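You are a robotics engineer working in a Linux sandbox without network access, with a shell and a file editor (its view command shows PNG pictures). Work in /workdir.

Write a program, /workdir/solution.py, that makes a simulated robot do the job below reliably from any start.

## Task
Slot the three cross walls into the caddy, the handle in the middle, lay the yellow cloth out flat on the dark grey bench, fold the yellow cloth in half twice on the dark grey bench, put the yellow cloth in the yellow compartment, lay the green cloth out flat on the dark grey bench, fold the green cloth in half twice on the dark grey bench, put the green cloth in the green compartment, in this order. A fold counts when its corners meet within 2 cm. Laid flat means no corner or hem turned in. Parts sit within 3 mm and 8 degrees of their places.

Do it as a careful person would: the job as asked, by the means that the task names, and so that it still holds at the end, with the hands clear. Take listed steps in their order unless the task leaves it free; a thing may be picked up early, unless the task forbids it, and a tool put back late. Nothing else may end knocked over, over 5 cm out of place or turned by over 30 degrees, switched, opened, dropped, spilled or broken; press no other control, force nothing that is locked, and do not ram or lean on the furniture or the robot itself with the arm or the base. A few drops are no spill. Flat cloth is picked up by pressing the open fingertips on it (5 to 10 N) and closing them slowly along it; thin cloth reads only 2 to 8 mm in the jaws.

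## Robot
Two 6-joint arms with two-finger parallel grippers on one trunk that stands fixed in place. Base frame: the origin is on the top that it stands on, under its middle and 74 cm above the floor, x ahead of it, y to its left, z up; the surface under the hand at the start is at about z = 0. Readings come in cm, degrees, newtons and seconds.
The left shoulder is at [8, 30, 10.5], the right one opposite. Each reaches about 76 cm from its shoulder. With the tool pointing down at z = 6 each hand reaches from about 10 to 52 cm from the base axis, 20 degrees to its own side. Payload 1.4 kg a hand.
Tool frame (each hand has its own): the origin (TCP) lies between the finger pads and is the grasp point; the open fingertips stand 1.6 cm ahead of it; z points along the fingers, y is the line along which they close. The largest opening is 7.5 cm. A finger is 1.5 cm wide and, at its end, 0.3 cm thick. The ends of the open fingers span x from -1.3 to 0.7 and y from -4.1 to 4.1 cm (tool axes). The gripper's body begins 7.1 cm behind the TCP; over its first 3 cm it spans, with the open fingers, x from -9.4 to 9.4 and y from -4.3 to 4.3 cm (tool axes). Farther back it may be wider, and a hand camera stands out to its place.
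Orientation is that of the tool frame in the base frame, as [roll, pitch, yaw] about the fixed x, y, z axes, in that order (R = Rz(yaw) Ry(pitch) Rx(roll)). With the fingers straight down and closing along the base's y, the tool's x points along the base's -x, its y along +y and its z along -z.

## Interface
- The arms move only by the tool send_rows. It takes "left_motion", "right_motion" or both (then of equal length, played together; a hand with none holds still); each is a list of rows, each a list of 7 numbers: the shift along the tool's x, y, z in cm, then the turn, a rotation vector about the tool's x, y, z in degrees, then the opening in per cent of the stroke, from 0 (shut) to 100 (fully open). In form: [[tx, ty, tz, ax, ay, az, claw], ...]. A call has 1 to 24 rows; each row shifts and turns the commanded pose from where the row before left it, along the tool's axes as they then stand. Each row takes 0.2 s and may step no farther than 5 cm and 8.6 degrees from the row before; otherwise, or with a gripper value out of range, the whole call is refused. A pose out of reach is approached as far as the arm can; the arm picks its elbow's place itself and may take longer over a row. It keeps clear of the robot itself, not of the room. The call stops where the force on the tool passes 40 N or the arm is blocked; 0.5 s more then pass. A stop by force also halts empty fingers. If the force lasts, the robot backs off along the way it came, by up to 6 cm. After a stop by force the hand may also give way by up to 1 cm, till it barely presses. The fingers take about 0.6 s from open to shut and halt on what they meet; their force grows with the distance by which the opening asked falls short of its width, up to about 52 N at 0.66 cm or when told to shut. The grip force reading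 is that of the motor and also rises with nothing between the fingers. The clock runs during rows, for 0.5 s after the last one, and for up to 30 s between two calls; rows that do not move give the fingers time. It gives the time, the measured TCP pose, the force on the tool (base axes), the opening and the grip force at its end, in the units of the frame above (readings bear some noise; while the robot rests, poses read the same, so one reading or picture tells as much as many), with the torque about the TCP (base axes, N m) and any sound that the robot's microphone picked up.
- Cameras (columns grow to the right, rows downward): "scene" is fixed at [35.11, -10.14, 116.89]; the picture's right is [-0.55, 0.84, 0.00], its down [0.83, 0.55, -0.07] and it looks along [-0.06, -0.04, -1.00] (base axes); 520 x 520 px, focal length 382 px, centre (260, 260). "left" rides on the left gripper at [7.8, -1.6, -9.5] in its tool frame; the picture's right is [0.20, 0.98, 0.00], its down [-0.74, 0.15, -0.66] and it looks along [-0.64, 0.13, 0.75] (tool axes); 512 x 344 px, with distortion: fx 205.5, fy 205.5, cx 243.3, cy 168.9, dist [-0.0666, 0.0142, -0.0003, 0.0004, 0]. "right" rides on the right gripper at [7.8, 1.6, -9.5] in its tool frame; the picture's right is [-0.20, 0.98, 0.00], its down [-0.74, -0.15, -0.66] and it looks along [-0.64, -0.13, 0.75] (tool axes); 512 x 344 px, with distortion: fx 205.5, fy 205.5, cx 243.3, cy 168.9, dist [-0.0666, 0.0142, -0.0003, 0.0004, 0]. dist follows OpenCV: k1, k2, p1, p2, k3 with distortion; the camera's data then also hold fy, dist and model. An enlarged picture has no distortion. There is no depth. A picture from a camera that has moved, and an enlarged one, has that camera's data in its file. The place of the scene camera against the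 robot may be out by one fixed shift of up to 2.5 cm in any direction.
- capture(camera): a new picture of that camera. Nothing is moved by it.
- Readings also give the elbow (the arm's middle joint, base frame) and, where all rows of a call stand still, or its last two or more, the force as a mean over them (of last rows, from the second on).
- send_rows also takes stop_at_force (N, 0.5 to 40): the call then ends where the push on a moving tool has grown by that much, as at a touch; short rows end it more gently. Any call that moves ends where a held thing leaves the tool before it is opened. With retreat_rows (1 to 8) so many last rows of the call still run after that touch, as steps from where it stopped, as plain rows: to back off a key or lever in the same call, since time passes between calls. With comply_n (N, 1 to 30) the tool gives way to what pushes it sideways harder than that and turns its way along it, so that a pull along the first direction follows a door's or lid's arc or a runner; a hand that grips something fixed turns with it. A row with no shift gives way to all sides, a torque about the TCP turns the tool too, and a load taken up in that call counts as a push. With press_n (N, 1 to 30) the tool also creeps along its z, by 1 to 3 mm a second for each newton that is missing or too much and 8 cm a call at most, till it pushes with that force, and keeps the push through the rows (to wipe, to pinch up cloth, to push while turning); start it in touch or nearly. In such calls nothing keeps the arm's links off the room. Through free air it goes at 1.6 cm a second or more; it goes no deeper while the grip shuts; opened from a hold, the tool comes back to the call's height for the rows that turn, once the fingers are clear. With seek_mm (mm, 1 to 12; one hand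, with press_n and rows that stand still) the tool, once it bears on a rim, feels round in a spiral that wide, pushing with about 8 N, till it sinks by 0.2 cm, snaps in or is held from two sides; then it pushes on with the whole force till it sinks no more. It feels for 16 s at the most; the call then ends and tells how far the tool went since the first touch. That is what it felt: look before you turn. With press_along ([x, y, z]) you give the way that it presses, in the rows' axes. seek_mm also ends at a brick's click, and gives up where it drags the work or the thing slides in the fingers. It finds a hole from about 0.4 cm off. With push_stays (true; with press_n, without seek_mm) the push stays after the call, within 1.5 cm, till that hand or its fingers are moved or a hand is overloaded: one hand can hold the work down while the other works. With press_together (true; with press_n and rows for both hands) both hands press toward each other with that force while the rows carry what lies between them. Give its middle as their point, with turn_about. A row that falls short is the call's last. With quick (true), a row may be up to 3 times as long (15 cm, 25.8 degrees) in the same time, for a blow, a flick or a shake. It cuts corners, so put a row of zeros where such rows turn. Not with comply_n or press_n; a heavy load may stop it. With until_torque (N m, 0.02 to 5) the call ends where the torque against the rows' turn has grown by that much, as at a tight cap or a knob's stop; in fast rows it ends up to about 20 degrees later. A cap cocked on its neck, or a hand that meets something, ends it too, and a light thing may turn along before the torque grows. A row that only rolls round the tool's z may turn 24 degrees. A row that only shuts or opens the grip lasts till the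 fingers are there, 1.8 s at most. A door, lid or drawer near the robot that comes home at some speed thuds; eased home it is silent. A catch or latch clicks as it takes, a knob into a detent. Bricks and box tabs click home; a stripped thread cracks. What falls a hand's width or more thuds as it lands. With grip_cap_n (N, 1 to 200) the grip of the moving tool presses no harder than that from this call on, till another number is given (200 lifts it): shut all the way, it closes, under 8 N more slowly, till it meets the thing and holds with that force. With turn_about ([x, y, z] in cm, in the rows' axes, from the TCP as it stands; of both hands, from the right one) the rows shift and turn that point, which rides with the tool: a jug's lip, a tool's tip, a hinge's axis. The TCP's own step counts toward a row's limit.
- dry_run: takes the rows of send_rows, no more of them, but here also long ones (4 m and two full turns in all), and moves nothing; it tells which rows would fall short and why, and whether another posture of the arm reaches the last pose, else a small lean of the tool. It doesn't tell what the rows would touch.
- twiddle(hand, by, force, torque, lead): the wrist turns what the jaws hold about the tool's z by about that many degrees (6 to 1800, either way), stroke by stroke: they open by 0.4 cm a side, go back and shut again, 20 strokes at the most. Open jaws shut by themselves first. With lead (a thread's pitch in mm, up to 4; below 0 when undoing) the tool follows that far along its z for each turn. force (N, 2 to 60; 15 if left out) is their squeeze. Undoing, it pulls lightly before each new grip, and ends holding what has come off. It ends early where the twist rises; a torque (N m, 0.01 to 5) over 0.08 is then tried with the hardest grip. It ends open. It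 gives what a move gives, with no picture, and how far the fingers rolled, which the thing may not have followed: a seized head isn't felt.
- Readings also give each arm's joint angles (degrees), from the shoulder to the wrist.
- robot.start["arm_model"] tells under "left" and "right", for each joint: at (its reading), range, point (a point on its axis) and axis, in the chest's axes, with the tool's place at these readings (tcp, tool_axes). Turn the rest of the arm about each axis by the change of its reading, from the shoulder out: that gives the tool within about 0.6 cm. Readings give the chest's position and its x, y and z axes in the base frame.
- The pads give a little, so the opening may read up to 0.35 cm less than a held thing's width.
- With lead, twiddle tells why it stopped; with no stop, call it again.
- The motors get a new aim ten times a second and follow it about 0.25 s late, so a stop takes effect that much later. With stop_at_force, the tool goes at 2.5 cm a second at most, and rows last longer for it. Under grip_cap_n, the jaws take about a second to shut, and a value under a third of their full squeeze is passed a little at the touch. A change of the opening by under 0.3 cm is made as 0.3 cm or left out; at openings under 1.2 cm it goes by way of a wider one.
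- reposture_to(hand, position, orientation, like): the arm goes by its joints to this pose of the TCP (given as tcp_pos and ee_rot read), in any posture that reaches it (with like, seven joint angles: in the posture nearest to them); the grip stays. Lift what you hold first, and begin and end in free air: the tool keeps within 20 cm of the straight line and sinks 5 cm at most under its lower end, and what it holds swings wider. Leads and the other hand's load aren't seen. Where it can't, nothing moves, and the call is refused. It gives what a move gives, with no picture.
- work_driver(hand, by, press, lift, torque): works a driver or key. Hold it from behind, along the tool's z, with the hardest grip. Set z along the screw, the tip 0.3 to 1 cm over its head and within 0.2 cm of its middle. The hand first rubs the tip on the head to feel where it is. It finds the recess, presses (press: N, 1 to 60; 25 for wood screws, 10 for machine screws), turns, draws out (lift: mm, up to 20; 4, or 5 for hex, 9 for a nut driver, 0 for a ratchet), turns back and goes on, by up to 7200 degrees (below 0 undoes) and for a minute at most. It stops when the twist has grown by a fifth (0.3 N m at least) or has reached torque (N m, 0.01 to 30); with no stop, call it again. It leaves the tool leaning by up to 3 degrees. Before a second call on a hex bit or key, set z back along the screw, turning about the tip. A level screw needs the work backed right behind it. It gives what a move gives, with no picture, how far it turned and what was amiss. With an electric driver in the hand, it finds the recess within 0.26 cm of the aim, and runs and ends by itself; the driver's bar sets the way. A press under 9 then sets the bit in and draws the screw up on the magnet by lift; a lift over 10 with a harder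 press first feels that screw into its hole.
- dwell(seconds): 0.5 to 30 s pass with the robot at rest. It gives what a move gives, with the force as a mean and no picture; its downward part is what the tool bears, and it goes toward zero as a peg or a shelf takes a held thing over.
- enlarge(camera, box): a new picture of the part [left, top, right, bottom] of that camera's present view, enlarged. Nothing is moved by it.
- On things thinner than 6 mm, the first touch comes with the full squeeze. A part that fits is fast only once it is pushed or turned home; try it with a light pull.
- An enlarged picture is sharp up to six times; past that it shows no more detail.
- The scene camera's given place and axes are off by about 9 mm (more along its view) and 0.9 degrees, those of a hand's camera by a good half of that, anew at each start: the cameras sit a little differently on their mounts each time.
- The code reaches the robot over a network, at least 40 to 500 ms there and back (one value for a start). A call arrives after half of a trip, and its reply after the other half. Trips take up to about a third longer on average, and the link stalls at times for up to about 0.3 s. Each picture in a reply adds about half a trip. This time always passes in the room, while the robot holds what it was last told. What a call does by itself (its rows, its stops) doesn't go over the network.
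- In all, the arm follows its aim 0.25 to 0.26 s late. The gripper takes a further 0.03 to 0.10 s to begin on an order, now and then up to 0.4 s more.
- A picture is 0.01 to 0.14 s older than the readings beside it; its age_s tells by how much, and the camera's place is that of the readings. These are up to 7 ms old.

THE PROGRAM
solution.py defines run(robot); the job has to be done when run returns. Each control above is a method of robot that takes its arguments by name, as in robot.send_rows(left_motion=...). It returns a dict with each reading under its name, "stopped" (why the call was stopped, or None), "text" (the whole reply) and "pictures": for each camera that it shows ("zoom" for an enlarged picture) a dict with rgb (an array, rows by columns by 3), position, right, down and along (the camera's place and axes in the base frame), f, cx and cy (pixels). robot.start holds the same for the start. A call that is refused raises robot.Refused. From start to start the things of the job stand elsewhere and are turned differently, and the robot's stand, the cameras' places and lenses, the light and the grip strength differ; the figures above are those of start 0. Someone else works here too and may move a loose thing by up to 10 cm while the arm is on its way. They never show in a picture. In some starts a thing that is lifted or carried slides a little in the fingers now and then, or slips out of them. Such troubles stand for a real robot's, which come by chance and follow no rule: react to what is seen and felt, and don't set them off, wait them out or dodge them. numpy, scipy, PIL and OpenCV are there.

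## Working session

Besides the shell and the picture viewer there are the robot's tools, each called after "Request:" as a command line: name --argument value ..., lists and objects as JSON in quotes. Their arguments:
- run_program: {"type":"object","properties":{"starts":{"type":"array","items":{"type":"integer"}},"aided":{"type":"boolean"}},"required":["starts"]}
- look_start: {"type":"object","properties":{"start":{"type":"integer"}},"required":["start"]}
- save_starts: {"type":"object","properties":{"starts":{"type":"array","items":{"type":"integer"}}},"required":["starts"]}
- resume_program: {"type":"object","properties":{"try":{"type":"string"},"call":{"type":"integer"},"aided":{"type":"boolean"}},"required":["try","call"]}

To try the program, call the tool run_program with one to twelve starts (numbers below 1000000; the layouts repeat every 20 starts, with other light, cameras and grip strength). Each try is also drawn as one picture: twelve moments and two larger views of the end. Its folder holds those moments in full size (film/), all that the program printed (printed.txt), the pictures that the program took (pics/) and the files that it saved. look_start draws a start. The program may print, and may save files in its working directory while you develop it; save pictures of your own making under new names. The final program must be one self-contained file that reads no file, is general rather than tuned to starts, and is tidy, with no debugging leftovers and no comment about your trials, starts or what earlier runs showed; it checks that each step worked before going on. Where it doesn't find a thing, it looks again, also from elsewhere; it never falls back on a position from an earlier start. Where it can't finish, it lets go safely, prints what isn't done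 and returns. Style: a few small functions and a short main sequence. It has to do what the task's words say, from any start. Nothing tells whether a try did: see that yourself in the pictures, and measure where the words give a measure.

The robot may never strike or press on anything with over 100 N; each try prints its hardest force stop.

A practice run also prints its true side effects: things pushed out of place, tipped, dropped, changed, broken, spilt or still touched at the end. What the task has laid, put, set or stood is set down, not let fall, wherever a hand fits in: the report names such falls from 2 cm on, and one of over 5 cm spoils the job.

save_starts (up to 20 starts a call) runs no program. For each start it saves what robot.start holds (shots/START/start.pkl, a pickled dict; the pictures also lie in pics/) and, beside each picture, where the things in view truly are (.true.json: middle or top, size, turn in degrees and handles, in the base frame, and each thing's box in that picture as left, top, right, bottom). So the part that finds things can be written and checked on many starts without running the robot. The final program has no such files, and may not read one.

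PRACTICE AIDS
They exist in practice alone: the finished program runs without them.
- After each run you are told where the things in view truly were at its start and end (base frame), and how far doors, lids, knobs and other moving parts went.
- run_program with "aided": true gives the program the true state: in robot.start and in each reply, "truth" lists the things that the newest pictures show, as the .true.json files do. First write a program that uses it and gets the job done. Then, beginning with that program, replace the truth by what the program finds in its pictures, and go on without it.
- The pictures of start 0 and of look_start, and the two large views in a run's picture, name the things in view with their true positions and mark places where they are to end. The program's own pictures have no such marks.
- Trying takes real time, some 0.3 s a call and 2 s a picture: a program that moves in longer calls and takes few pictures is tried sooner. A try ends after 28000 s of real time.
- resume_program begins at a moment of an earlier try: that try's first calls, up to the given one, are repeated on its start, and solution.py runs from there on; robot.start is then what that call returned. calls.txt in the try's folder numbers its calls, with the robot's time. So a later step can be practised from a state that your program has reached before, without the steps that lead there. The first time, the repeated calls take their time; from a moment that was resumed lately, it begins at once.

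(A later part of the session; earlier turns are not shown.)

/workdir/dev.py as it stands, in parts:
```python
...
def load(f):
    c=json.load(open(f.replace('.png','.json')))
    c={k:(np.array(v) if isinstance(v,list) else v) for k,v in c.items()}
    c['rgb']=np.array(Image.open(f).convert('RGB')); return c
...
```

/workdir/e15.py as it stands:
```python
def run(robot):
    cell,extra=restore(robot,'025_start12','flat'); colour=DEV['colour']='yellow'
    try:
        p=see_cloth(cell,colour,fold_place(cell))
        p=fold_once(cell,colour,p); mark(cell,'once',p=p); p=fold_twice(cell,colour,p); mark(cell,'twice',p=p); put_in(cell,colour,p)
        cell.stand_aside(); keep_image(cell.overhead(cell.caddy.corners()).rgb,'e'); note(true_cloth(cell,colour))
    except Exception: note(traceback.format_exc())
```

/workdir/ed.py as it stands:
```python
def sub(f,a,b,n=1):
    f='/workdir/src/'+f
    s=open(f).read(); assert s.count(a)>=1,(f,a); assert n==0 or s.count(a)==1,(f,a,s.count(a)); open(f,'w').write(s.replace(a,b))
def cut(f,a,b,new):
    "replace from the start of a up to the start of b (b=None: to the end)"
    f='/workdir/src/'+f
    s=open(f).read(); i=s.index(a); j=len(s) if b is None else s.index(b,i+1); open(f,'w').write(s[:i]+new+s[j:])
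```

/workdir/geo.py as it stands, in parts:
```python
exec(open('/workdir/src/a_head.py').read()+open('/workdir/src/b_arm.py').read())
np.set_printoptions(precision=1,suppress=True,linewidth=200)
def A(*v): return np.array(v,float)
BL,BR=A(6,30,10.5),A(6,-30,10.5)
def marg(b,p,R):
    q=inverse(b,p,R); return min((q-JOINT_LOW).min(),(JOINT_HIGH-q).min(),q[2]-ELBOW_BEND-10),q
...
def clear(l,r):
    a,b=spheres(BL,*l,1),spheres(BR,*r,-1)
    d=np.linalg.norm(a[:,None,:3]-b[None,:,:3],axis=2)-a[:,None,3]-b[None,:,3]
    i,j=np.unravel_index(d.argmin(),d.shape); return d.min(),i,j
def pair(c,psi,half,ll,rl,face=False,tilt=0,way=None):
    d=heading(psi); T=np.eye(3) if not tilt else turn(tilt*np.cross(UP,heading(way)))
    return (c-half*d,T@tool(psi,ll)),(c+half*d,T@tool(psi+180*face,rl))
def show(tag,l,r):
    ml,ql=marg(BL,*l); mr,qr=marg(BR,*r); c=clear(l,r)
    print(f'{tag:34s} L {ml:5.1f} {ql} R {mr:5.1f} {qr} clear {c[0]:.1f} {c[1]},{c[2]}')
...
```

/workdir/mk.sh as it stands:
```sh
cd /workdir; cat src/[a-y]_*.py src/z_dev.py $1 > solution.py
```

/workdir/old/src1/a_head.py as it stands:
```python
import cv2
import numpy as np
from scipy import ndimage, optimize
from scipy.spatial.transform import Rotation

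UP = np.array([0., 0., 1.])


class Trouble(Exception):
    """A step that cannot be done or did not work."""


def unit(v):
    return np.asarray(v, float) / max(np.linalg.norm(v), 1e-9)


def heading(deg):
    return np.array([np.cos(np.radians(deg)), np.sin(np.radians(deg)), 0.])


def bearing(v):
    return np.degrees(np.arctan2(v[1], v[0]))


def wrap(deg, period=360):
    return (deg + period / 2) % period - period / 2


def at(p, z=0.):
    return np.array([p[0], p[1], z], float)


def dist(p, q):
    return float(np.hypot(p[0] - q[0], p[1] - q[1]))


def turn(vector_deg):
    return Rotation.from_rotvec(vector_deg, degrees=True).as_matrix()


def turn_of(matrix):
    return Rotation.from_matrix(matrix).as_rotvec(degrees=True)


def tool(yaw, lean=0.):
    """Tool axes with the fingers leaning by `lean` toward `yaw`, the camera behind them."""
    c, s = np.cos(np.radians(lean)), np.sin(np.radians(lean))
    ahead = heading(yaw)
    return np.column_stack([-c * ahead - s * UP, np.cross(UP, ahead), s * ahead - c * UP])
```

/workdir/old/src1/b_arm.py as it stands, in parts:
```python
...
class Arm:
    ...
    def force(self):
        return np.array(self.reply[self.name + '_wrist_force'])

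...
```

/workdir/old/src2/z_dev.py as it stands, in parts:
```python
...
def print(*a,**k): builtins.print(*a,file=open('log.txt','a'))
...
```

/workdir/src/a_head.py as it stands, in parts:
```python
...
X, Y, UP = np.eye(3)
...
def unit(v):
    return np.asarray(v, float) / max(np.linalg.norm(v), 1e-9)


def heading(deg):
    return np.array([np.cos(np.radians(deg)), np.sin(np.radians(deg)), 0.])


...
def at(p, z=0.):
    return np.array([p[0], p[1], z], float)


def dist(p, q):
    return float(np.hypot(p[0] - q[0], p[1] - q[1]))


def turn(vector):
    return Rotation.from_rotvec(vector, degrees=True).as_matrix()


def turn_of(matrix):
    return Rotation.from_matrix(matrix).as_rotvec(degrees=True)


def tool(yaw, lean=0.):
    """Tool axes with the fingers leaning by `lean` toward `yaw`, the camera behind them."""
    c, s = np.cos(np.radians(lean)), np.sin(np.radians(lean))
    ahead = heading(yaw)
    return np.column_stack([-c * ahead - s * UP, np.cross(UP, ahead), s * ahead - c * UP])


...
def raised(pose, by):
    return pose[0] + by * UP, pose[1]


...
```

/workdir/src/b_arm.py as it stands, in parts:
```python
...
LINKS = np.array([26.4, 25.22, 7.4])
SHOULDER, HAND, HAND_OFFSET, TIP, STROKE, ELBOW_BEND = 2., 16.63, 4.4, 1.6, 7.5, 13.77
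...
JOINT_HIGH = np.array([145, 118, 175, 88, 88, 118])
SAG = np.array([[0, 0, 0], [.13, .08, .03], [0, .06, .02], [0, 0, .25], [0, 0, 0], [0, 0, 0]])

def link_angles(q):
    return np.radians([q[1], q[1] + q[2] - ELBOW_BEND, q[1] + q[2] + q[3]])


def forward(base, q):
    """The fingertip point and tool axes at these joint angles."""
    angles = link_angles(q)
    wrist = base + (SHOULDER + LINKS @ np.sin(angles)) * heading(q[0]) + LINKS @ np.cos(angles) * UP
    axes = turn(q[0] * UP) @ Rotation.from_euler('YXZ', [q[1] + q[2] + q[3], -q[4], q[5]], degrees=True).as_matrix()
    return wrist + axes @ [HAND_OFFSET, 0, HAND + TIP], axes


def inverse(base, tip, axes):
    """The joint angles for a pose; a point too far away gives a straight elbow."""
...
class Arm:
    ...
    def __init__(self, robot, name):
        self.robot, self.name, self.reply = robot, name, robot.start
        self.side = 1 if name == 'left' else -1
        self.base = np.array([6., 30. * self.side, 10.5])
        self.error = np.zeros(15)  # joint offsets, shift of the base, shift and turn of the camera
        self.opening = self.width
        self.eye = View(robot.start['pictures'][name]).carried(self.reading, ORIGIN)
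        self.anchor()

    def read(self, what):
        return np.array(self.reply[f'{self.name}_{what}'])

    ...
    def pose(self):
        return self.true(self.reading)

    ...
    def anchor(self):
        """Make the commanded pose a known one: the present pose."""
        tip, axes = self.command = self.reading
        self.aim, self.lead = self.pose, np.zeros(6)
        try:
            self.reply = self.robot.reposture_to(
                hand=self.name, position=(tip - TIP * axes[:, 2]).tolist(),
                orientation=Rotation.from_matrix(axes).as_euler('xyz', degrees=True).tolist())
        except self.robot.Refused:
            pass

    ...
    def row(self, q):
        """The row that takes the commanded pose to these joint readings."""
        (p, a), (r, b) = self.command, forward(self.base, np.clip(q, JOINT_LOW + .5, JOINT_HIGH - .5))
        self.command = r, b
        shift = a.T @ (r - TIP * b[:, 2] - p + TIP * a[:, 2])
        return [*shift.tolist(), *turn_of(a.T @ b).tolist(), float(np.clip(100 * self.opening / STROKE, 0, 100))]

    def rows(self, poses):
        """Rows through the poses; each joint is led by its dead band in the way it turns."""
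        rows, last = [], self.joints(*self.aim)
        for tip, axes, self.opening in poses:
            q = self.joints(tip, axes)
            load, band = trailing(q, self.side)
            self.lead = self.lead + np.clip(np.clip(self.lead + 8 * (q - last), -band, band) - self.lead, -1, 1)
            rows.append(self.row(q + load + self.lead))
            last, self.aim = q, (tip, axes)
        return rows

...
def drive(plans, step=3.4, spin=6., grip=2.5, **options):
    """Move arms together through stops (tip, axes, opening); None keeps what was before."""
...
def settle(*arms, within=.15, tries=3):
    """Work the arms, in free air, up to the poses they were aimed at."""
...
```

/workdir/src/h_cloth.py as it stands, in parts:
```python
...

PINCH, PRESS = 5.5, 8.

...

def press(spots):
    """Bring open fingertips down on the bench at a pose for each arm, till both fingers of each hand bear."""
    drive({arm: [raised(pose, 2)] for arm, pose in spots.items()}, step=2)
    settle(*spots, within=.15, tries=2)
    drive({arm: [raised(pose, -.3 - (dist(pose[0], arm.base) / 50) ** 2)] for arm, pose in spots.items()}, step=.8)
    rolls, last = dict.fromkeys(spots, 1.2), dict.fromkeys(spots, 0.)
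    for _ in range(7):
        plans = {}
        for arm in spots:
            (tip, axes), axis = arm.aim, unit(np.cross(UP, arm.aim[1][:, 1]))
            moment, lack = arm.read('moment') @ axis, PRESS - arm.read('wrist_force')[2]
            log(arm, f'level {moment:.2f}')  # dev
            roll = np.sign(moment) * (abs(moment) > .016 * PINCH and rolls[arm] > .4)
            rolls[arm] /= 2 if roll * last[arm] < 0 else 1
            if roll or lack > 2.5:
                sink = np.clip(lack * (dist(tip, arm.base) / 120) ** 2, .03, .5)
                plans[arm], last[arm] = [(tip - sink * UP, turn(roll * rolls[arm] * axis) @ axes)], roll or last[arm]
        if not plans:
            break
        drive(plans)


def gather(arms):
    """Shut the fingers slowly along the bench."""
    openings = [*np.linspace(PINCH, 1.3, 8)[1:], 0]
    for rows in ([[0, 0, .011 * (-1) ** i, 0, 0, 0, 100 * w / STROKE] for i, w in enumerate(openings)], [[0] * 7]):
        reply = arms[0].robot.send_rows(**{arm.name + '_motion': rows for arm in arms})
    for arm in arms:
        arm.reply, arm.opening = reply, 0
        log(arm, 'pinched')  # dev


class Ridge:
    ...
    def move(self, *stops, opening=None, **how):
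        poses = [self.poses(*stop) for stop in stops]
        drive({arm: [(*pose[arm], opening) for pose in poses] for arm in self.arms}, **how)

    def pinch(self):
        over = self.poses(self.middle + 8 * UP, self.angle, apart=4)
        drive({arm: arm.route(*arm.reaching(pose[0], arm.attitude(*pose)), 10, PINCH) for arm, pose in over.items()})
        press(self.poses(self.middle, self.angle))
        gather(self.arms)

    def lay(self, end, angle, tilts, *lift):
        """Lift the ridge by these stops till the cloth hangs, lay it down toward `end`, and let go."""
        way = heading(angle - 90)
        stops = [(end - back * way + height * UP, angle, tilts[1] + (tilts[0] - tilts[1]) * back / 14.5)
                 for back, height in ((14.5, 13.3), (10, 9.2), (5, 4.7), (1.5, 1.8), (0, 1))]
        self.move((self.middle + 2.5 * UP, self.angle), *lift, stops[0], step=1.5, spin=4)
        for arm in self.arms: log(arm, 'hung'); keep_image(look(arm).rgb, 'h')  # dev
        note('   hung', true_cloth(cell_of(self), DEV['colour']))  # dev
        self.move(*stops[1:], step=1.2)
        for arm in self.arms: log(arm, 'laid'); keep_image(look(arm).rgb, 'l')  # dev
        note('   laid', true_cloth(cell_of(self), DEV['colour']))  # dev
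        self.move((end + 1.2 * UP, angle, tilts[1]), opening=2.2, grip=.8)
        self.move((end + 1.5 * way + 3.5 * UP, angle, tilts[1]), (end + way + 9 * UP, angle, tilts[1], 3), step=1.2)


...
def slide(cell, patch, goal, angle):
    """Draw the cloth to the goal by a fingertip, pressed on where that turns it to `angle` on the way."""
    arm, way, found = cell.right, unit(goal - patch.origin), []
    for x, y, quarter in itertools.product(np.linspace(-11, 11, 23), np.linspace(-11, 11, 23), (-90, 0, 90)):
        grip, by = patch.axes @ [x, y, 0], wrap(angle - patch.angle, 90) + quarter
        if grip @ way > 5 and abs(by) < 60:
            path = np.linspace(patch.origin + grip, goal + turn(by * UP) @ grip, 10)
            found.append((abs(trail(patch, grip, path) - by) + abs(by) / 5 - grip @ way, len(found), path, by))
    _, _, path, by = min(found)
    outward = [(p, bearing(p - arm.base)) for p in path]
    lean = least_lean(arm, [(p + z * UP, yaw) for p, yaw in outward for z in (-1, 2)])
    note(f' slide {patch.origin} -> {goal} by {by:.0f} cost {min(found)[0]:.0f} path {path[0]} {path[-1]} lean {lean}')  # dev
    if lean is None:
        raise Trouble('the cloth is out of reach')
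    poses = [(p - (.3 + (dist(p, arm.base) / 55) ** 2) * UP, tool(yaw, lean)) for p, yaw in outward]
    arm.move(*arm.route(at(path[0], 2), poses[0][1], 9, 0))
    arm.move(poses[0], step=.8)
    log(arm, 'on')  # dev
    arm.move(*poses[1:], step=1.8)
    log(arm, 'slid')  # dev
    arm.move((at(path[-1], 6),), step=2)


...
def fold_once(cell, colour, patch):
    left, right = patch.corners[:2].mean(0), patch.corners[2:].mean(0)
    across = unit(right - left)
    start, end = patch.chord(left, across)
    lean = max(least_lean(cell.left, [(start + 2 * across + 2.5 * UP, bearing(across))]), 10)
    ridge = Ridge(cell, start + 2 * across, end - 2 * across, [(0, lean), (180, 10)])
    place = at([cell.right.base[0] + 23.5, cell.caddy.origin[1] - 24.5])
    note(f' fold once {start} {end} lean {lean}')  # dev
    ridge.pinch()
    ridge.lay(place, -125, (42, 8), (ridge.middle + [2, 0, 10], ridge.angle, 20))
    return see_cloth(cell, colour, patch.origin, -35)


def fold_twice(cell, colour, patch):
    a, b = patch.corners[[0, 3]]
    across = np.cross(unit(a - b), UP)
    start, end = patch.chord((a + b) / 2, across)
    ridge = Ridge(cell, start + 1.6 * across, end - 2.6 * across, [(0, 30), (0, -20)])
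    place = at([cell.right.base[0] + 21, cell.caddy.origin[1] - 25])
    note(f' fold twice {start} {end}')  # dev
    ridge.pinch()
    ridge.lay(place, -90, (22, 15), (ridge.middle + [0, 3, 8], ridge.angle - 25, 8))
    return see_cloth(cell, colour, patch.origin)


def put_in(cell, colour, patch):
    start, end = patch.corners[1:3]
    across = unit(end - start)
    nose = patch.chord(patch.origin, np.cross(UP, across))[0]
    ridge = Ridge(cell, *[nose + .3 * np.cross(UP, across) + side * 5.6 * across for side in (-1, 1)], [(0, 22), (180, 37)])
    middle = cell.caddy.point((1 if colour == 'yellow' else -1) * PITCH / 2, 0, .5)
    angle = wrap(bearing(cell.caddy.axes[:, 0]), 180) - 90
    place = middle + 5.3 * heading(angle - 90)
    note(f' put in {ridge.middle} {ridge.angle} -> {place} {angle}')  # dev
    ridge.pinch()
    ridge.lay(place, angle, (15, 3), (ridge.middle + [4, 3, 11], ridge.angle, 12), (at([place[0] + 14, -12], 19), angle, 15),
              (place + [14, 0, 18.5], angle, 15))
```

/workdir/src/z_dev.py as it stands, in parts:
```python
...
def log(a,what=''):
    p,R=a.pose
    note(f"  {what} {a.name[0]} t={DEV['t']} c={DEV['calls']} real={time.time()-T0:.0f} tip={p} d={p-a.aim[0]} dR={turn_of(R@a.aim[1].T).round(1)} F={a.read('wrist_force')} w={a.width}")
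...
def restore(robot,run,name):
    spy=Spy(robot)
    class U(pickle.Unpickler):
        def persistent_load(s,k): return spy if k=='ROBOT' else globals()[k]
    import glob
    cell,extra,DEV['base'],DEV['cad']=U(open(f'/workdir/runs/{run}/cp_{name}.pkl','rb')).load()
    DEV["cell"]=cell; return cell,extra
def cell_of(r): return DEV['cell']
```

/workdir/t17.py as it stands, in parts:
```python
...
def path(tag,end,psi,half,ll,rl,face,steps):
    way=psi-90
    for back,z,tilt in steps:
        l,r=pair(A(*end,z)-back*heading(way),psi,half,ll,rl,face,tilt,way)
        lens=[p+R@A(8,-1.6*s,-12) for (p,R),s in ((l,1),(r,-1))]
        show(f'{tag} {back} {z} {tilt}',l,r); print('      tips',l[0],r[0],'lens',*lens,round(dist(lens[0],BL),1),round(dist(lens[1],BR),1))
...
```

```bash
cd /workdir; cat > t18.py <<'E'
import glob,subprocess
src=''.join(open(f).read() for f in sorted(glob.glob('src/[a-z]_*.py')))
exec(src)
class R: start={'t':0}; Refused=Exception
L=[];T=[];Q=[]
for f in glob.glob('runs/0[23]*/cp_*.pkl'):
    class U(pickle.Unpickler):
        def persistent_load(s,k): return None if k=='ROBOT' else globals().get(k,Placed)
    try: cell=U(open(f,'rb')).load()[0]
    except Exception as e: continue
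    for arm in cell.arms:
        q=inverse(arm.base,*arm.reading); qc=inverse(arm.base,*arm.command)
        p,Ax=forward(arm.base,q); p=p-TIP*Ax[:,2]; tau=[]
        for i in range(6):
            p2,A2=forward(arm.base,q+.01*np.eye(6)[i]); p2=p2-TIP*A2[:,2]
            tau.append(-((p2-p)/100@arm.read('wrist_force')+np.radians(turn_of(A2@Ax.T))@arm.read('moment'))/np.radians(.01))
        L.append(qc-q);T.append(tau);Q.append(q)
L=np.array(L);T=np.array(T);Q=np.array(Q);print(len(L))
for i in range(6):
    M=np.c_[np.radians(L[:,i]),np.ones(len(L)),np.array([LINKS@np.sin(link_angles(q)) for q in Q])/50]
    c=np.linalg.lstsq(M,T[:,i],rcond=None)[0]; print(i,c,'res',(T[:,i]-M@c).std(),'tau sd',T[:,i].std(),'lag sd',L[:,i].std())
E
python3 t18.py
```

```text
238
0 [17.27  0.14 -0.36] res 0.21318264011939786 tau sd 0.2599599092489157 lag sd 0.3939687075232795
1 [-0.73  0.65 -1.48] res 0.35128059025601543 tau sd 0.4355187262424022 lag sd 0.9085405932823644
2 [32.69  0.24 -0.73] res 0.5079633194934569 tau sd 0.8475721905765542 lag sd 1.0788823862827581
3 [-7.14  0.51 -1.31] res 0.49485083565896987 tau sd 0.5981570142764208 lag sd 1.3607288472213594
4 [-1.69  0.09 -0.18] res 0.13037746297713843 tau sd 0.13603692819060972 lag sd 0.8802480892678742
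5 [ 3.63  0.13 -0.27] res 0.0612512387619226 tau sd 0.0956972070935363 lag sd 0.880799886552351
```

```bash
cd /workdir; cat > t19.py <<'E'
from geo import *
np.set_printoptions(precision=2)
def jac(b,q):
    p,R=forward(b,q); J=[]
    for i in range(6):
        p2,R2=forward(b,q+.01*np.eye(6)[i]); J.append(np.r_[p2-p,turn_of(R2@R.T)]/.01)
    return np.array(J).T
data=[(BL,(33.7,-11.4,0),-93.5,10,[.27,-.26,2.41,-2.1,-1.1,.1],7.9),(BR,(32.2,-35.2,0),86.5,10,[-.03,-.23,.83,-1,-.6,.2],7.8),
(BL,(29.05,-19.5,0),-35,30,[.77,-1.21,2.05,-3.7,-2.4,.4],6.2),(BR,(36.66,-24.8,0),-35,-20,[-.41,.2,1.06,.5,.8,-.5],7.6),
(BL,(25.8,-13.85,0),-87,22,[.32,-.16,1.53,-1.3,-1,0],8.9),(BR,(26.3,-25,0),93,37,[.6,.79,.82,2.4,-2.1,.3],7.3)]
for b,p,yaw,lean,d,F in data:
    q=inverse(b,A(*p),tool(yaw,lean)); J=jac(b,q); dq=np.linalg.solve(J,d); tau=J[2]*F/100*57.3
    print('dq',dq,'tau',tau,'K',tau/np.radians(dq))
E
python3 t19.py
```

```text
dq [ 0.18 -2.52 -0.71  0.87 -0.23  0.05] tau [ 0.   -3.78 -2.   -0.01  0.05  0.  ] K [  0.    85.87 161.77  -0.51 -13.58   0.01]
dq [ 0.13 -1.51 -0.4   1.18 -0.9  -0.06] tau [ 0.   -1.93 -1.78  0.   -0.09  0.  ] K [  0.    72.94 253.97   0.06   5.78  -0.01]
dq [-0.04 -1.77 -0.1  -2.45  0.95 -0.03] tau [ 0.   -3.26 -2.03 -0.48  0.16  0.  ] K [  -0.    105.47 1167.12   11.11    9.74   -0.02]
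dq [-0.02 -1.01 -0.41  2.17  0.6   0.32] tau [ 0.   -2.17 -0.97  0.82  0.42 -0.  ] K [ -0.   123.05 136.34  21.59  40.06  -0.  ]
dq [ 0.14 -1.76 -0.32  0.51  0.27  0.25] tau [ 0.   -4.1  -2.64 -0.46 -0.09  0.  ] K [  0.   133.92 467.38 -51.1  -18.51   0.  ]
dq [ 0.2  -1.13 -0.41  0.05  2.6  -0.54] tau [ 0.   -1.28 -1.45  0.16  0.53  0.  ] K [  0.    65.01 204.08 171.18  11.75  -0.  ]
```

```bash
cd /workdir; cat > t20.py <<'E'
from geo import *
def need(end,psi,half,ll,rl,face,back,z):
    way=psi-90
    for tilt in range(0,75,3):
        l,r=pair(A(*end,z)-back*heading(way),psi,half,ll,rl,face,tilt,way)
        if min(marg(BL,*l)[0],marg(BR,*r)[0])>3: return tilt,round(clear(l,r)[0],1)
    return None
for psi,end in ((-125,(29.5,-19)),(-125,(27,-19)),(-120,(27,-19.5)),(-115,(27,-20)),(-115,(25,-20))):
    for ll in (10,25,35):
        print(psi,end,ll,[need(end,psi,12,ll,10,True,b,z) for b,z in ((22,15),(20,15),(18,14.5),(11,10.5),(0,1))])
print('F2 pinch')
for psi,end in ((-125,(29.5,-19)),(-125,(27,-19)),(-120,(27,-19.5)),(-115,(27,-20)),(-115,(25,-20)),(-115,(27,-24))):
    c=A(*end,0)+5.3*heading(psi+90)
    for ll,rl in ((30,-20),(35,-15)):
        show(f'{psi} {end} {ll}',*pair(c,psi+90,5.3,ll,rl))
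E
python3 t20.py
```

```text
-125 (29.5, -19) 10 [(57, np.float64(8.2)), (54, np.float64(8.2)), (48, np.float64(8.2)), (30, np.float64(8.2)), (0, np.float64(7.2))]
-125 (29.5, -19) 25 [(54, np.float64(10.9)), (51, np.float64(10.9)), (45, np.float64(10.9)), (27, np.float64(10.9)), (0, np.float64(10.9))]
-125 (29.5, -19) 35 [(54, np.float64(12.9)), (51, np.float64(12.9)), (45, np.float64(12.9)), (27, np.float64(12.9)), (0, np.float64(12.9))]
-125 (27, -19) 10 [(54, np.float64(8.2)), (51, np.float64(8.2)), (45, np.float64(8.2)), (27, np.float64(8.2)), (0, np.float64(6.8))]
-125 (27, -19) 25 [(51, np.float64(10.9)), (48, np.float64(10.9)), (42, np.float64(10.9)), (24, np.float64(10.9)), (0, np.float64(10.9))]
-125 (27, -19) 35 [(51, np.float64(12.9)), (45, np.float64(12.9)), (42, np.float64(12.9)), (21, np.float64(12.9)), (0, np.float64(12.9))]
-120 (27, -19.5) 10 [(54, np.float64(8.2)), (48, np.float64(8.2)), (45, np.float64(8.2)), (27, np.float64(8.2)), (0, np.float64(6.9))]
-120 (27, -19.5) 25 [(48, np.float64(10.9)), (45, np.float64(10.9)), (39, np.float64(10.9)), (21, np.float64(10.9)), (0, np.float64(10.9))]
-120 (27, -19.5) 35 [(48, np.float64(12.9)), (42, np.float64(12.9)), (36, np.float64(12.9)), (18, np.float64(12.9)), (0, np.float64(12.9))]
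-115 (27, -20) 10 [(51, np.float64(8.2)), (48, np.float64(8.2)), (42, np.float64(8.2)), (24, np.float64(8.2)), (0, np.float64(7.2))]
-115 (27, -20) 25 [(45, np.float64(10.9)), (42, np.float64(10.9)), (36, np.float64(10.9)), (18, np.float64(10.9)), (0, np.float64(10.9))]
-115 (27, -20) 35 [(42, np.float64(12.9)), (39, np.float64(12.9)), (33, np.float64(12.9)), (15, np.float64(12.9)), (0, np.float64(12.9))]
-115 (25, -20) 10 [(48, np.float64(8.2)), (45, np.float64(8.2)), (39, np.float64(8.2)), (24, np.float64(8.2)), (0, np.float64(7.0))]
-115 (25, -20) 25 [(42, np.float64(10.9)), (39, np.float64(10.9)), (33, np.float64(10.9)), (15, np.float64(10.9)), (0, np.float64(10.9))]
-115 (25, -20) 35 [(39, np.float64(12.9)), (36, np.float64(12.9)), (30, np.float64(12.9)), (12, np.float64(12.9)), (0, np.float64(12.9))]
F2 pinch
-125 (29.5, -19) 30                L  40.3 [-67.4  47.9  64.   42.1  15.5 -28.8] R  13.5 [-1.4 39.9 82.5 74.5 10.9 31.9] clear 2.4 33,27
-125 (29.5, -19) 35                L  49.6 [-68.4  43.6  73.4  32.7  18.4 -28.3] R  18.6 [-0.3 35.4 87.6 69.4  8.5 33.8] clear 1.9 33,27
-125 (27, -19) 30                  L  44.2 [-70.1  45.6  67.9  41.2  16.7 -31.3] R  17.1 [-1.5 34.6 91.4 70.9 10.9 31.8] clear 2.4 33,27
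-125 (27, -19) 35                  L  52.8 [-71.1  41.7  76.6  32.3  19.8 -30.9] R  21.7 [-0.3 30.3 95.9 66.3  8.5 33.7] clear 1.9 33,27
-120 (27, -19.5) 30                L  39.4 [-70.7  48.2  63.2  45.   19.  -36.7] R  15.1 [ 0.  36.8 87.8 72.9  9.9 28.5] clear 1.6 22,6
-120 (27, -19.5) 35                L  48.1 [-71.9  44.2  71.9  36.3  22.5 -36.3] R  20.1 [ 1.1 32.3 92.7 67.9  7.7 30.2] clear 1.9 33,27
-115 (27, -20) 30                  L  33.8 [-71.3  51.2  57.6  49.5  21.2 -42.2] R  13.2 [ 1.6 38.8 84.5 74.8  8.8 25.2] clear 0.2 22,6
-115 (27, -20) 35                  L  42.7 [-72.6  47.2  66.4  41.1  25.  -41.9] R  18.6 [ 2.6 34.1 89.8 69.4  6.9 26.8] clear 0.8 22,6
-115 (25, -20) 30                  L  36.6 [-73.4  49.6  60.4  49.1  22.  -44.3] R  16.1 [ 1.7 34.6 91.5 71.9  8.8 25.3] clear -0.2 22,6
-115 (25, -20) 35                  L  44.7 [-74.8  46.   68.5  41.3  26.  -44.1] R  21.0 [ 2.7 30.  96.4 67.   6.9 26.9] clear 0.2 22,5
-115 (27, -24) 30                  L  -6.4 [-72.6  72.   17.4  69.3  21.7 -43.5] R  12.3 [-4.1 39.2 83.9 75.7  7.  19.7] clear -1.4 22,6
-115 (27, -24) 35                  L  18.7 [-73.9  60.1  42.5  52.7  25.6 -43.2] R  17.8 [-3.4 34.4 89.5 70.2  5.5 21. ] clear -0.9 22,6
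```

```bash
cd /workdir; mkdir -p old/src4; cp src/* old/src4/; PYTHONPATH=. python3 - <<'E'
from ed import *
sub('src/b_arm.py',"SAG = np.array(","GIVE = np.array([.41, .41, .41, 3.3, 3.3, 3.3])  # degrees that a joint yields to 1 N cm per degree\nSAG = np.array(")
sub('src/b_arm.py',"""        self.opening = self.width
""","""        self.opening, self.push = self.width, 0.  # push: the force with which it is to bear down
""")
sub('src/b_arm.py',"""            rows.append(self.row(q + load + self.lead))
""","""            rise = np.array([forward(self.base, q + step)[0][2] - forward(self.base, q - step)[0][2] for step in np.eye(6) / 2])
            rows.append(self.row(q + load + self.lead - self.push * GIVE * rise))
""")
sub('src/b_arm.py',"""        self.aim, self.lead = self.pose, np.zeros(6)
""","""        self.aim, self.lead, self.push = self.pose, np.zeros(6), 0.
""")
cut('src/h_cloth.py',"def press(spots):","def gather(arms):",'''def bear(arms, force):
    """Let the hands, which touch the bench, bear straight down with this force."""
    for arm in arms:
        arm.push = force
    drive({arm: [(), ()] for arm in arms})


def press(spots):
    """Bring open fingertips down on the bench at a pose for each arm, till both fingers of each hand bear."""
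    drive({arm: [raised(pose, 1.5)] for arm, pose in spots.items()}, step=2)
    settle(*spots, within=.15, tries=2)
    drive({arm: [pose] for arm, pose in spots.items()}, step=.5)
    for arm in spots: log(arm, 'touch')  # dev
    bear(spots, PRESS)
    rolls, last = dict.fromkeys(spots, 1.2), dict.fromkeys(spots, 0.)
    for _ in range(6):
        plans = {}
        for arm in spots:
            (tip, axes), axis = arm.aim, unit(np.cross(UP, arm.aim[1][:, 1]))
            moment, lack = arm.read('moment') @ axis, PRESS - arm.read('wrist_force')[2]
            log(arm, f'level {moment:.2f} push {arm.push:.1f}')  # dev
            roll = np.sign(moment) * (abs(moment) > .016 * PINCH and rolls[arm] > .4)
            rolls[arm] /= 2 if roll * last[arm] < 0 else 1
            if roll or lack > 2.5:
                arm.push = min(arm.push + np.clip(lack / 3, 0, 1.5), 1.6 * PRESS)
                plans[arm], last[arm] = [(tip - .03 * UP, turn(roll * rolls[arm] * axis) @ axes)], roll or last[arm]
        if not plans:
            break
        drive(plans)


''')
sub('src/h_cloth.py',"""        gather(self.arms)

""","""        gather(self.arms)
        for arm, (tip, _) in zip(self.arms, self.hands):
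            tip[0], arm.push = (arm.pose[0] - self.middle) @ heading(self.angle), 0.

""")
cut('src/h_cloth.py',"    def lay(self, end, angle, tilts, *lift):","        for arm in self.arms: log(arm, 'hung')",'''    def lay(self, end, angle, tilts, *lift, over=0.):
        """Lift the ridge by these stops till the cloth hangs, draw its hem along toward `end`, lay it down and let go."""
        way = heading(angle - 90)
        stops = [(end - back * way + (height + over * back / RUN) * UP, angle, tilts[1] + (tilts[0] - tilts[1]) * back / RUN)
                 for back, height in ((RUN, 15), (RUN - 1.5, 13.2), (10, 10.3), (1.5, 2.2), (0, 1))]
        self.move((self.middle + 2.5 * UP, self.angle), *lift, stops[0], step=1.5, spin=4)
''')
sub('src/h_cloth.py',"PINCH, PRESS = 5.5, 8.","PINCH, PRESS, RUN = 5.5, 8., 21.")
sub('src/h_cloth.py',"""    poses = [(p - (.3 + (dist(p, arm.base) / 55) ** 2) * UP, tool(yaw, lean)) for p, yaw in outward]
""","""    poses = [(p, tool(yaw, lean)) for p, yaw in outward]
""")
sub('src/h_cloth.py',"""    log(arm, 'on')  # dev
""","""    bear([arm], 4)
    log(arm, 'on')  # dev
""")
sub('src/h_cloth.py',"""    arm.move((at(path[-1], 6),), step=2)
""","""    arm.push = 0
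    arm.move((at(arm.pose[0], 6),), step=2)
""")
sub('src/h_cloth.py',"cell.right.base[0] + 23.5, cell.caddy.origin[1] - 24.5","cell.right.base[0] + 22, cell.caddy.origin[1] - 24.5")
sub('src/h_cloth.py',"ridge.lay(place, -125, (42, 8), (ridge.middle + [2, 0, 10], ridge.angle, 20))","ridge.lay(place, -125, (54, 15), (ridge.middle + [2, 0, 13], ridge.angle, 25))")
sub('src/h_cloth.py',"start + 1.6 * across, end - 2.6 * across","start + 1.3 * across, end - 2.3 * across")
sub('src/h_cloth.py',"ridge.lay(place, -90, (22, 15), (ridge.middle + [0, 3, 8], ridge.angle - 25, 8))","ridge.lay(place, -90, (28, 20), (ridge.middle + [0, 1, 8], ridge.angle - 10, 8), (ridge.middle + [2, 3, 15], ridge.angle - 30, 15))")
cut('src/h_cloth.py',"    ridge.lay(place, angle, (15, 3)",None,'''    ridge.lay(place, angle, (20, 8), (ridge.middle + [5, 0, 8], ridge.angle, 12), (ridge.middle + [9, 2, 16], ridge.angle, 15),
              (at([place[0] + RUN, -12], 18), angle, 20), (place + [RUN, 0, 18], angle, 20), over=2)
''')
sub('src/z_dev.py','''    DEV["cell"]=cell; return cell,extra''','''    for a in cell.arms: a.__dict__.setdefault('push',0.)
    DEV["cell"]=cell; return cell,extra''')
E
cat mock.py | head -50; bash mk.sh e15.py
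```

```text
import sys, pickle, json, numpy as np, runpy, copy
from scipy.spatial.transform import Rotation as Rot
class Mock:
    class Refused(Exception): pass
    def __init__(s,n):
        s.start=pickle.load(open(f'shots/{n}/start.pkl','rb')); s.start['truth']=json.load(open(f'shots/{n}/pics/000_scene.true.json'))['things']
        s.r=dict(s.start); s.n=0
    def _rep(s): s.r=dict(s.r); s.r['text']=''; return s.r
    def reposture_to(s,hand,position,orientation,**k):
        s.r=dict(s.r); s.r[hand+'_tcp_pos']=position; s.r[hand+'_ee_rot']=orientation; return s._rep()
    def send_rows(s,left_motion=None,right_motion=None,**k):
        s.r=dict(s.r); json.dumps([left_motion,right_motion,k])
        if left_motion and right_motion: assert len(left_motion)==len(right_motion)
        for h,m in (('left',left_motion),('right',right_motion)):
            if not m: continue
            assert 1<=len(m)<=24
            p=np.array(s.r[h+'_tcp_pos']); R=Rot.from_euler('xyz',s.r[h+'_ee_rot'],degrees=True)
            for r in m:
                assert np.linalg.norm(r[:3])<=5 and np.linalg.norm(r[3:6])<=8.6, r
                p=p+R.apply(r[:3]); R=R*Rot.from_rotvec(r[3:6],degrees=True)
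            s.r[h+'_tcp_pos']=p.tolist(); s.r[h+'_ee_rot']=R.as_euler('xyz',degrees=True).tolist(); s.r[h+'_gripper_width']=max(.2,m[-1][6]*.075)
        s.r['t']=round(s.r['t']+.2*len(left_motion or right_motion)+.8,1)
        return s._rep()
    def capture(s,camera): return s.enlarge(camera,None,camera)
    def dry_run(s,**k): return s._rep()
    def dwell(s,seconds): return s._rep()
    def enlarge(s,camera,box,key='zoom'):
        r=dict(s._rep()); r['pictures']={key:s.start['pictures'][camera]}; return r
if __name__=='__main__':
    import os; g={}; exec(open('solution.py').read(),g); m=Mock(int(sys.argv[1]))
    os.makedirs('/tmp/mock',exist_ok=True); os.chdir('/tmp/mock'); os.system('rm -f *')
    fit0=g['fit']
    g['fit']=lambda v,b,w,o=(),**k: fit0(v,b,w,o,**k) if v.size[0]==v.size[1] else (b,.5)
    g['Arm'].width=property(lambda a: float(a.read('gripper_width')) if a.read('gripper_width')>.25 else type('W',(float,),{'__lt__':lambda s,o:True,'__gt__':lambda s,o:True})(.4))
    g['solve_errors']=lambda arms,s,c:(c,[1]*6)
    g['run'](m); print(open('log.txt').read()[-int(sys.argv[2]) if len(sys.argv)>2 else -1500:])Traceback (most recent call last):
  File "<stdin>", line 2, in <module>
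  File "/workdir/ed.py", line 3, in sub
    s=open(f).read(); assert s.count(a)>=1,(f,a); assert n==0 or s.count(a)==1,(f,a,s.count(a)); open(f,'w').write(s.replace(a,b))
      ~~~~^^^
FileNotFoundError: [Errno 2] No such file or directory: '/workdir/src/src/b_arm.py'
```

Request:
resume_program --try "025_start12" --call 156 --aided true

```text
start 12: the program ran to its end; ended at 451 s after 70 calls; force stops 0; side effects: none; picture: runs/031_start12/film.png
truly, at the start (base frame, cm): end wall middle [31.0, -28.2, 2.3], turned -157.0 degrees; handle wall middle [29.8, -25.2, 3.6], turned -157.0 degrees; end wall middle [28.6, -22.3, 2.3], turned -157.0 degrees; yellow cloth middle [34.8, -60.8, 0.1], its own corners [[50.5, -73.8, 0.1], [48.0, -45.9, 0.1], [19.7, -48.5, 0.1], [22.5, -75.9, 0.3]], 100% lying open; dark grey bench top [13.5, -29.0, 0.0], turned 90.0 degrees; yellow compartment top [35.4, 5.5, 0.5], turned 90.0 degrees; green cloth middle [12.9, -63.9, 1.2], its own corners [[7.0, -74.7, 0.2], [21.0, -71.8, 0.1], [21.6, -55.2, 0.1], [2.6, -53.2, 0.1]], 43% lying open; green compartment top [16.6, 5.5, 0.5], turned 90.0 degrees; wall rest middle [29.8, -25.2, 0.8], turned 113.0 degrees; cloth caddy middle [26.0, 5.5, 2.0], turned 90.0 degrees
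truly, at the end (base frame, cm): end wall middle [44.8, 5.8, 2.3], turned -90.0 degrees; handle wall middle [26.0, 5.7, 3.6], turned -90.0 degrees; end wall middle [7.2, 5.7, 2.3], turned -90.0 degrees; yellow cloth middle [37.9, -0.7, 3.0], its own corners [[41.9, -1.5, 3.7], [41.2, -2.5, 4.4], [40.2, -7.8, 2.8], [38.0, -8.7, 0.6]], 22% lying open; dark grey bench top [13.5, -29.0, 0.0], turned 90.0 degrees; yellow compartment top [35.4, 5.7, 0.5], turned 90.0 degrees; green cloth middle [13.0, -63.8, 1.2], its own corners [[7.0, -74.7, 0.2], [21.1, -72.0, 0.1], [21.4, -54.3, 0.1], [2.5, -53.1, 0.1]], 45% lying open; green compartment top [16.6, 5.6, 0.5], turned 90.0 degrees; cloth caddy middle [26.0, 5.6, 2.0], turned 90.0 degrees; wall rest middle [11.2, -12.0, 0.8], turned 104.0 degrees
```

```bash
cd /workdir; grep -v level runs/031_start12/log.txt | cut -c1-200 | grep -E "pinched|TRUE"; PYTHONPATH=. python3 - <<'E'
from ed import *
sub('b_arm.py',"SAG = np.array(","GIVE = np.array([.41, .41, .41, 3.3, 3.3, 3.3])  # degrees that a joint yields to 1 N cm per degree\nSAG = np.array(")
sub('b_arm.py',"""        self.opening = self.width
""","""        self.opening, self.push = self.width, 0.  # push: the force with which it is to bear down
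""")
sub('b_arm.py',"""            rows.append(self.row(q + load + self.lead))
""","""            rise = np.array([forward(self.base, q + step)[0][2] - forward(self.base, q - step)[0][2] for step in np.eye(6) / 2])
            rows.append(self.row(q + load + self.lead - self.push * GIVE * rise))
""")
sub('b_arm.py',"""        self.aim, self.lead = self.pose, np.zeros(6)
""","""        self.aim, self.lead, self.push = self.pose, np.zeros(6), 0.
""")
cut('h_cloth.py',"def press(spots):","def gather(arms):",'''def bear(arms, force):
    """Let the hands, which touch the bench, bear straight down with this force."""
    for arm in arms:
        arm.push = force
    drive({arm: [(), ()] for arm in arms})


def press(spots):
    """Bring open fingertips down on the bench at a pose for each arm, till both fingers of each hand bear."""
    drive({arm: [raised(pose, 1.5)] for arm, pose in spots.items()}, step=2)
    settle(*spots, within=.15, tries=2)
    drive({arm: [pose] for arm, pose in spots.items()}, step=.5)
    for arm in spots: log(arm, 'touch')  # dev
    bear(spots, PRESS)
    rolls, last = dict.fromkeys(spots, 1.2), dict.fromkeys(spots, 0.)
    for _ in range(6):
        plans = {}
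        for arm in spots:
            (tip, axes), axis = arm.aim, unit(np.cross(UP, arm.aim[1][:, 1]))
            moment, lack = arm.read('moment') @ axis, PRESS - arm.read('wrist_force')[2]
            log(arm, f'level {moment:.2f} push {arm.push:.1f}')  # dev
            roll = np.sign(moment) * (abs(moment) > .016 * PINCH and rolls[arm] > .4)
            rolls[arm] /= 2 if roll * last[arm] < 0 else 1
            if roll or lack > 2.5:
                arm.push = min(arm.push + np.clip(lack / 3, 0, 1.5), 1.6 * PRESS)
                plans[arm], last[arm] = [(tip - .03 * UP, turn(roll * rolls[arm] * axis) @ axes)], roll or last[arm]
        if not plans:
            break
        drive(plans)


''')
sub('h_cloth.py',"""        gather(self.arms)

""","""        gather(self.arms)
        for arm, (tip, _) in zip(self.arms, self.hands):
            tip[0], arm.push = (arm.pose[0] - self.middle) @ heading(self.angle), 0.

""")
cut('h_cloth.py',"    def lay(self, end, angle, tilts, *lift):","        for arm in self.arms: log(arm, 'hung')",'''    def lay(self, end, angle, tilts, *lift, over=0.):
        """Lift the ridge by these stops till the cloth hangs, draw its hem along toward `end`, lay it down and let go."""
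        way = heading(angle - 90)
        stops = [(end - back * way + (height + over * back / RUN) * UP, angle, tilts[1] + (tilts[0] - tilts[1]) * back / RUN)
                 for back, height in ((RUN, 15), (RUN - 1.5, 13.2), (10, 10.3), (1.5, 2.2), (0, 1))]
        self.move((self.middle + 2.5 * UP, self.angle), *lift, stops[0], step=1.5, spin=4)
''')
sub('h_cloth.py',"PINCH, PRESS = 5.5, 8.","PINCH, PRESS, RUN = 5.5, 8., 21.")
sub('h_cloth.py',"""    poses = [(p - (.3 + (dist(p, arm.base) / 55) ** 2) * UP, tool(yaw, lean)) for p, yaw in outward]
""","""    poses = [(p, tool(yaw, lean)) for p, yaw in outward]
""")
sub('h_cloth.py',"""    log(arm, 'on')  # dev
""","""    bear([arm], 4)
    log(arm, 'on')  # dev
""")
sub('h_cloth.py',"""    arm.move((at(path[-1], 6),), step=2)
""","""    arm.push = 0
    arm.move((at(arm.pose[0], 6),), step=2)
""")
sub('h_cloth.py',"cell.right.base[0] + 23.5, cell.caddy.origin[1] - 24.5","cell.right.base[0] + 22, cell.caddy.origin[1] - 24.5")
sub('h_cloth.py',"ridge.lay(place, -125, (42, 8), (ridge.middle + [2, 0, 10], ridge.angle, 20))","ridge.lay(place, -125, (54, 15), (ridge.middle + [2, 0, 13], ridge.angle, 25))")
sub('h_cloth.py',"start + 1.6 * across, end - 2.6 * across","start + 1.3 * across, end - 2.3 * across")
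sub('h_cloth.py',"ridge.lay(place, -90, (22, 15), (ridge.middle + [0, 3, 8], ridge.angle - 25, 8))","ridge.lay(place, -90, (28, 20), (ridge.middle + [0, 1, 8], ridge.angle - 10, 8), (ridge.middle + [2, 3, 15], ridge.angle - 30, 15))")
cut('h_cloth.py',"    ridge.lay(place, angle, (15, 3)",None,'''    ridge.lay(place, angle, (20, 8), (ridge.middle + [5, 0, 8], ridge.angle, 12), (ridge.middle + [9, 2, 16], ridge.angle, 15),
              (at([place[0] + RUN, -12], 18), angle, 20), (place + [RUN, 0, 18], angle, 20), over=2)
''')
sub('z_dev.py','''    DEV["cell"]=cell; return cell,extra''','''    for a in cell.arms: a.__dict__.setdefault('push',0.)
    DEV["cell"]=cell; return cell,extra''')
E
bash mk.sh e15.py; python3 -m py_compile solution.py && echo ok
```

```text
  see yellow at [ 32.52 -23.37] -4.0 size [28.69 28.46] area 754 TRUE open 1.0 top 0.6 d [27.7 27.8 27.8 28.2 39.1 39.7] corners [ 46.  -38.8   0.1] [ 47.8 -11.1   0.1] [19.6 -9.1  0.1] [ 18.4 -36.9  
  pinched l t=328.4 c=17 real=43 tip=[ 34.12 -11.74  -0.02] d=[ 0.41 -0.38  3.02] dR=[-2.5 -1.3  0.3] F=[-3.   5.1  5.8] w=0.18
  pinched r t=328.4 c=17 real=43 tip=[ 32.23 -35.32   0.18] d=[-0.01 -0.12  0.87] dR=[-0.3 -0.4  0. ] F=[1.4 0.3 6.9] w=0.2
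   hung TRUE open 0.15 top 14.6 d [ 1.8  5.3 26.7 27.4 28.1 29. ] corners [ 34.4 -40.3   1.6] [ 50.4 -17.2   1.6] [ 46.5 -14.    3.2] [ 34.3 -38.5   1.3]
   laid TRUE open 0.49 top 2.9 d [ 4.4  5.5 27.1 27.3 28.2 29.2] corners [ 31.5 -38.1   0.1] [ 47.2 -14.7   0.1] [ 43.  -11.2   0.1] [ 28.8 -34.6   0.1]
  see yellow at [ 33.91 -21.95] -35.2 size [14.34 28.66] area 373 TRUE open 0.53 top 1.6 d [ 4.3  5.4 27.  27.2 28.1 29.1] corners [ 31.4 -38.    0.1] [ 47.4 -14.9   0.1] [ 43.3 -11.4   0.1] [ 28.8 -3
  pinched l t=374.1 c=37 real=148 tip=[ 29.92 -20.37   0.24] d=[ 0.63 -0.92  1.94] dR=[-2.9 -1.9  0.4] F=[-0.5  2.6  6.3] w=0.17
  pinched r t=374.1 c=37 real=148 tip=[ 36.57 -24.57   0.36] d=[-0.31  0.13  1.26] dR=[ 0.4  0.1 -0.3] F=[ 0.3 -1.2  8.6] w=0.36
   hung TRUE open 0.15 top 15.4 d [ 2.2  7.3 12.6 13.4 14.2 14.5] corners [ 40.4 -26.2   1.3] [ 42.5 -25.8   1.8] [ 44.  -13.4   0.3] [ 36.8 -12.6   0.1]
   laid TRUE open 0.28 top 3.2 d [ 0.4 10.1 16.3 16.3 16.4 16.4] corners [ 38.5 -27.1   0.1] [ 38.9 -26.9   0.2] [ 41.2 -10.8   0.1] [ 31.2 -12.5   0. ]
  see yellow at [ 33.93 -17.2 ] -6.3 size [15.88 18.86] area 217 TRUE open 0.31 top 3.4 d [ 0.5 10.2 16.3 16.6 16.6 16.6] corners [ 38.3 -27.1   0.1] [ 38.8 -27.2   0.2] [ 41.3 -10.7   0.1] [ 31.3 -12
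  pinched l t=421.9 c=58 real=275 tip=[ 27.02 -10.89   0.07] d=[-0.15 -0.12  1.54] dR=[-1.1 -0.   0.1] F=[-0.2  0.2  7.2] w=0.0
  pinched r t=421.9 c=58 real=275 tip=[ 26.76 -21.58   0.48] d=[0.91 0.31 0.65] dR=[ 0.6 -2.7  0.6] F=[-0.4 -0.3  6.4] w=0.17
   hung TRUE open 0.17 top 15.1 d [1.3 3.  5.8 6.1 8.6 8.8] corners [45.7 -3.7  5.6] [45.  -4.6  6.2] [41.1 -5.7  2.1] [39.  -4.9  0.1]
   laid TRUE open 0.21 top 6.6 d [1.4 3.3 5.6 6.5 7.8 8.6] corners [41.4 -1.3  3.8] [40.7 -2.3  4.4] [40.  -7.6  2.8] [37.7 -8.4  0.5]
TRUE open 0.22 top 6.3 d [1.4 3.2 5.6 6.6 7.9 8.8] corners [41.6 -1.3  3.7] [40.9 -2.3  4.4] [39.9 -7.6  2.8] [37.7 -8.6  0.6]
ok
```

Request:
resume_program --try "025_start12" --call 156 --aided true

```text
start 12: the program ran to its end; ended at 357 s after 29 calls; force stops 0; side effects: yellow cloth is still touched; picture: runs/032_start12/film.png
truly, at the start (base frame, cm): end wall middle [31.0, -28.2, 2.3], turned -157.0 degrees; handle wall middle [29.8, -25.2, 3.6], turned -157.0 degrees; end wall middle [28.6, -22.3, 2.3], turned -157.0 degrees; yellow cloth middle [34.8, -60.8, 0.1], its own corners [[50.5, -73.8, 0.1], [48.0, -45.9, 0.1], [19.7, -48.5, 0.1], [22.5, -75.9, 0.3]], 100% lying open; dark grey bench top [13.5, -29.0, 0.0], turned 90.0 degrees; yellow compartment top [35.4, 5.5, 0.5], turned 90.0 degrees; green cloth middle [12.9, -63.9, 1.2], its own corners [[7.0, -74.7, 0.2], [21.0, -71.8, 0.1], [21.6, -55.2, 0.1], [2.6, -53.2, 0.1]], 43% lying open; green compartment top [16.6, 5.5, 0.5], turned 90.0 degrees; wall rest middle [29.8, -25.2, 0.8], turned 113.0 degrees; cloth caddy middle [26.0, 5.5, 2.0], turned 90.0 degrees
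truly, at the end (base frame, cm): end wall middle [44.8, 5.8, 2.3], turned -90.0 degrees; handle wall middle [26.0, 5.7, 3.6], turned -90.0 degrees; end wall middle [7.2, 5.7, 2.3], turned -90.0 degrees; yellow cloth middle [32.8, -22.5, 0.1], its own corners [[30.0, -38.3, 0.2], [46.1, -15.2, 0.2], [46.1, -15.0, 0.1], [29.6, -37.6, 0.1]], 54% lying open; dark grey bench top [13.5, -29.0, 0.0], turned 90.0 degrees; yellow compartment top [35.4, 5.7, 0.5], turned 90.0 degrees; green cloth middle [13.0, -63.8, 1.2], its own corners [[7.0, -74.7, 0.2], [21.1, -72.0, 0.1], [21.4, -54.3, 0.1], [2.5, -53.1, 0.1]], 45% lying open; green compartment top [16.6, 5.6, 0.5], turned 90.0 degrees; wall rest middle [11.2, -12.0, 0.8], turned 104.0 degrees; cloth caddy middle [26.0, 5.6, 2.0], turned 90.0 degrees
```

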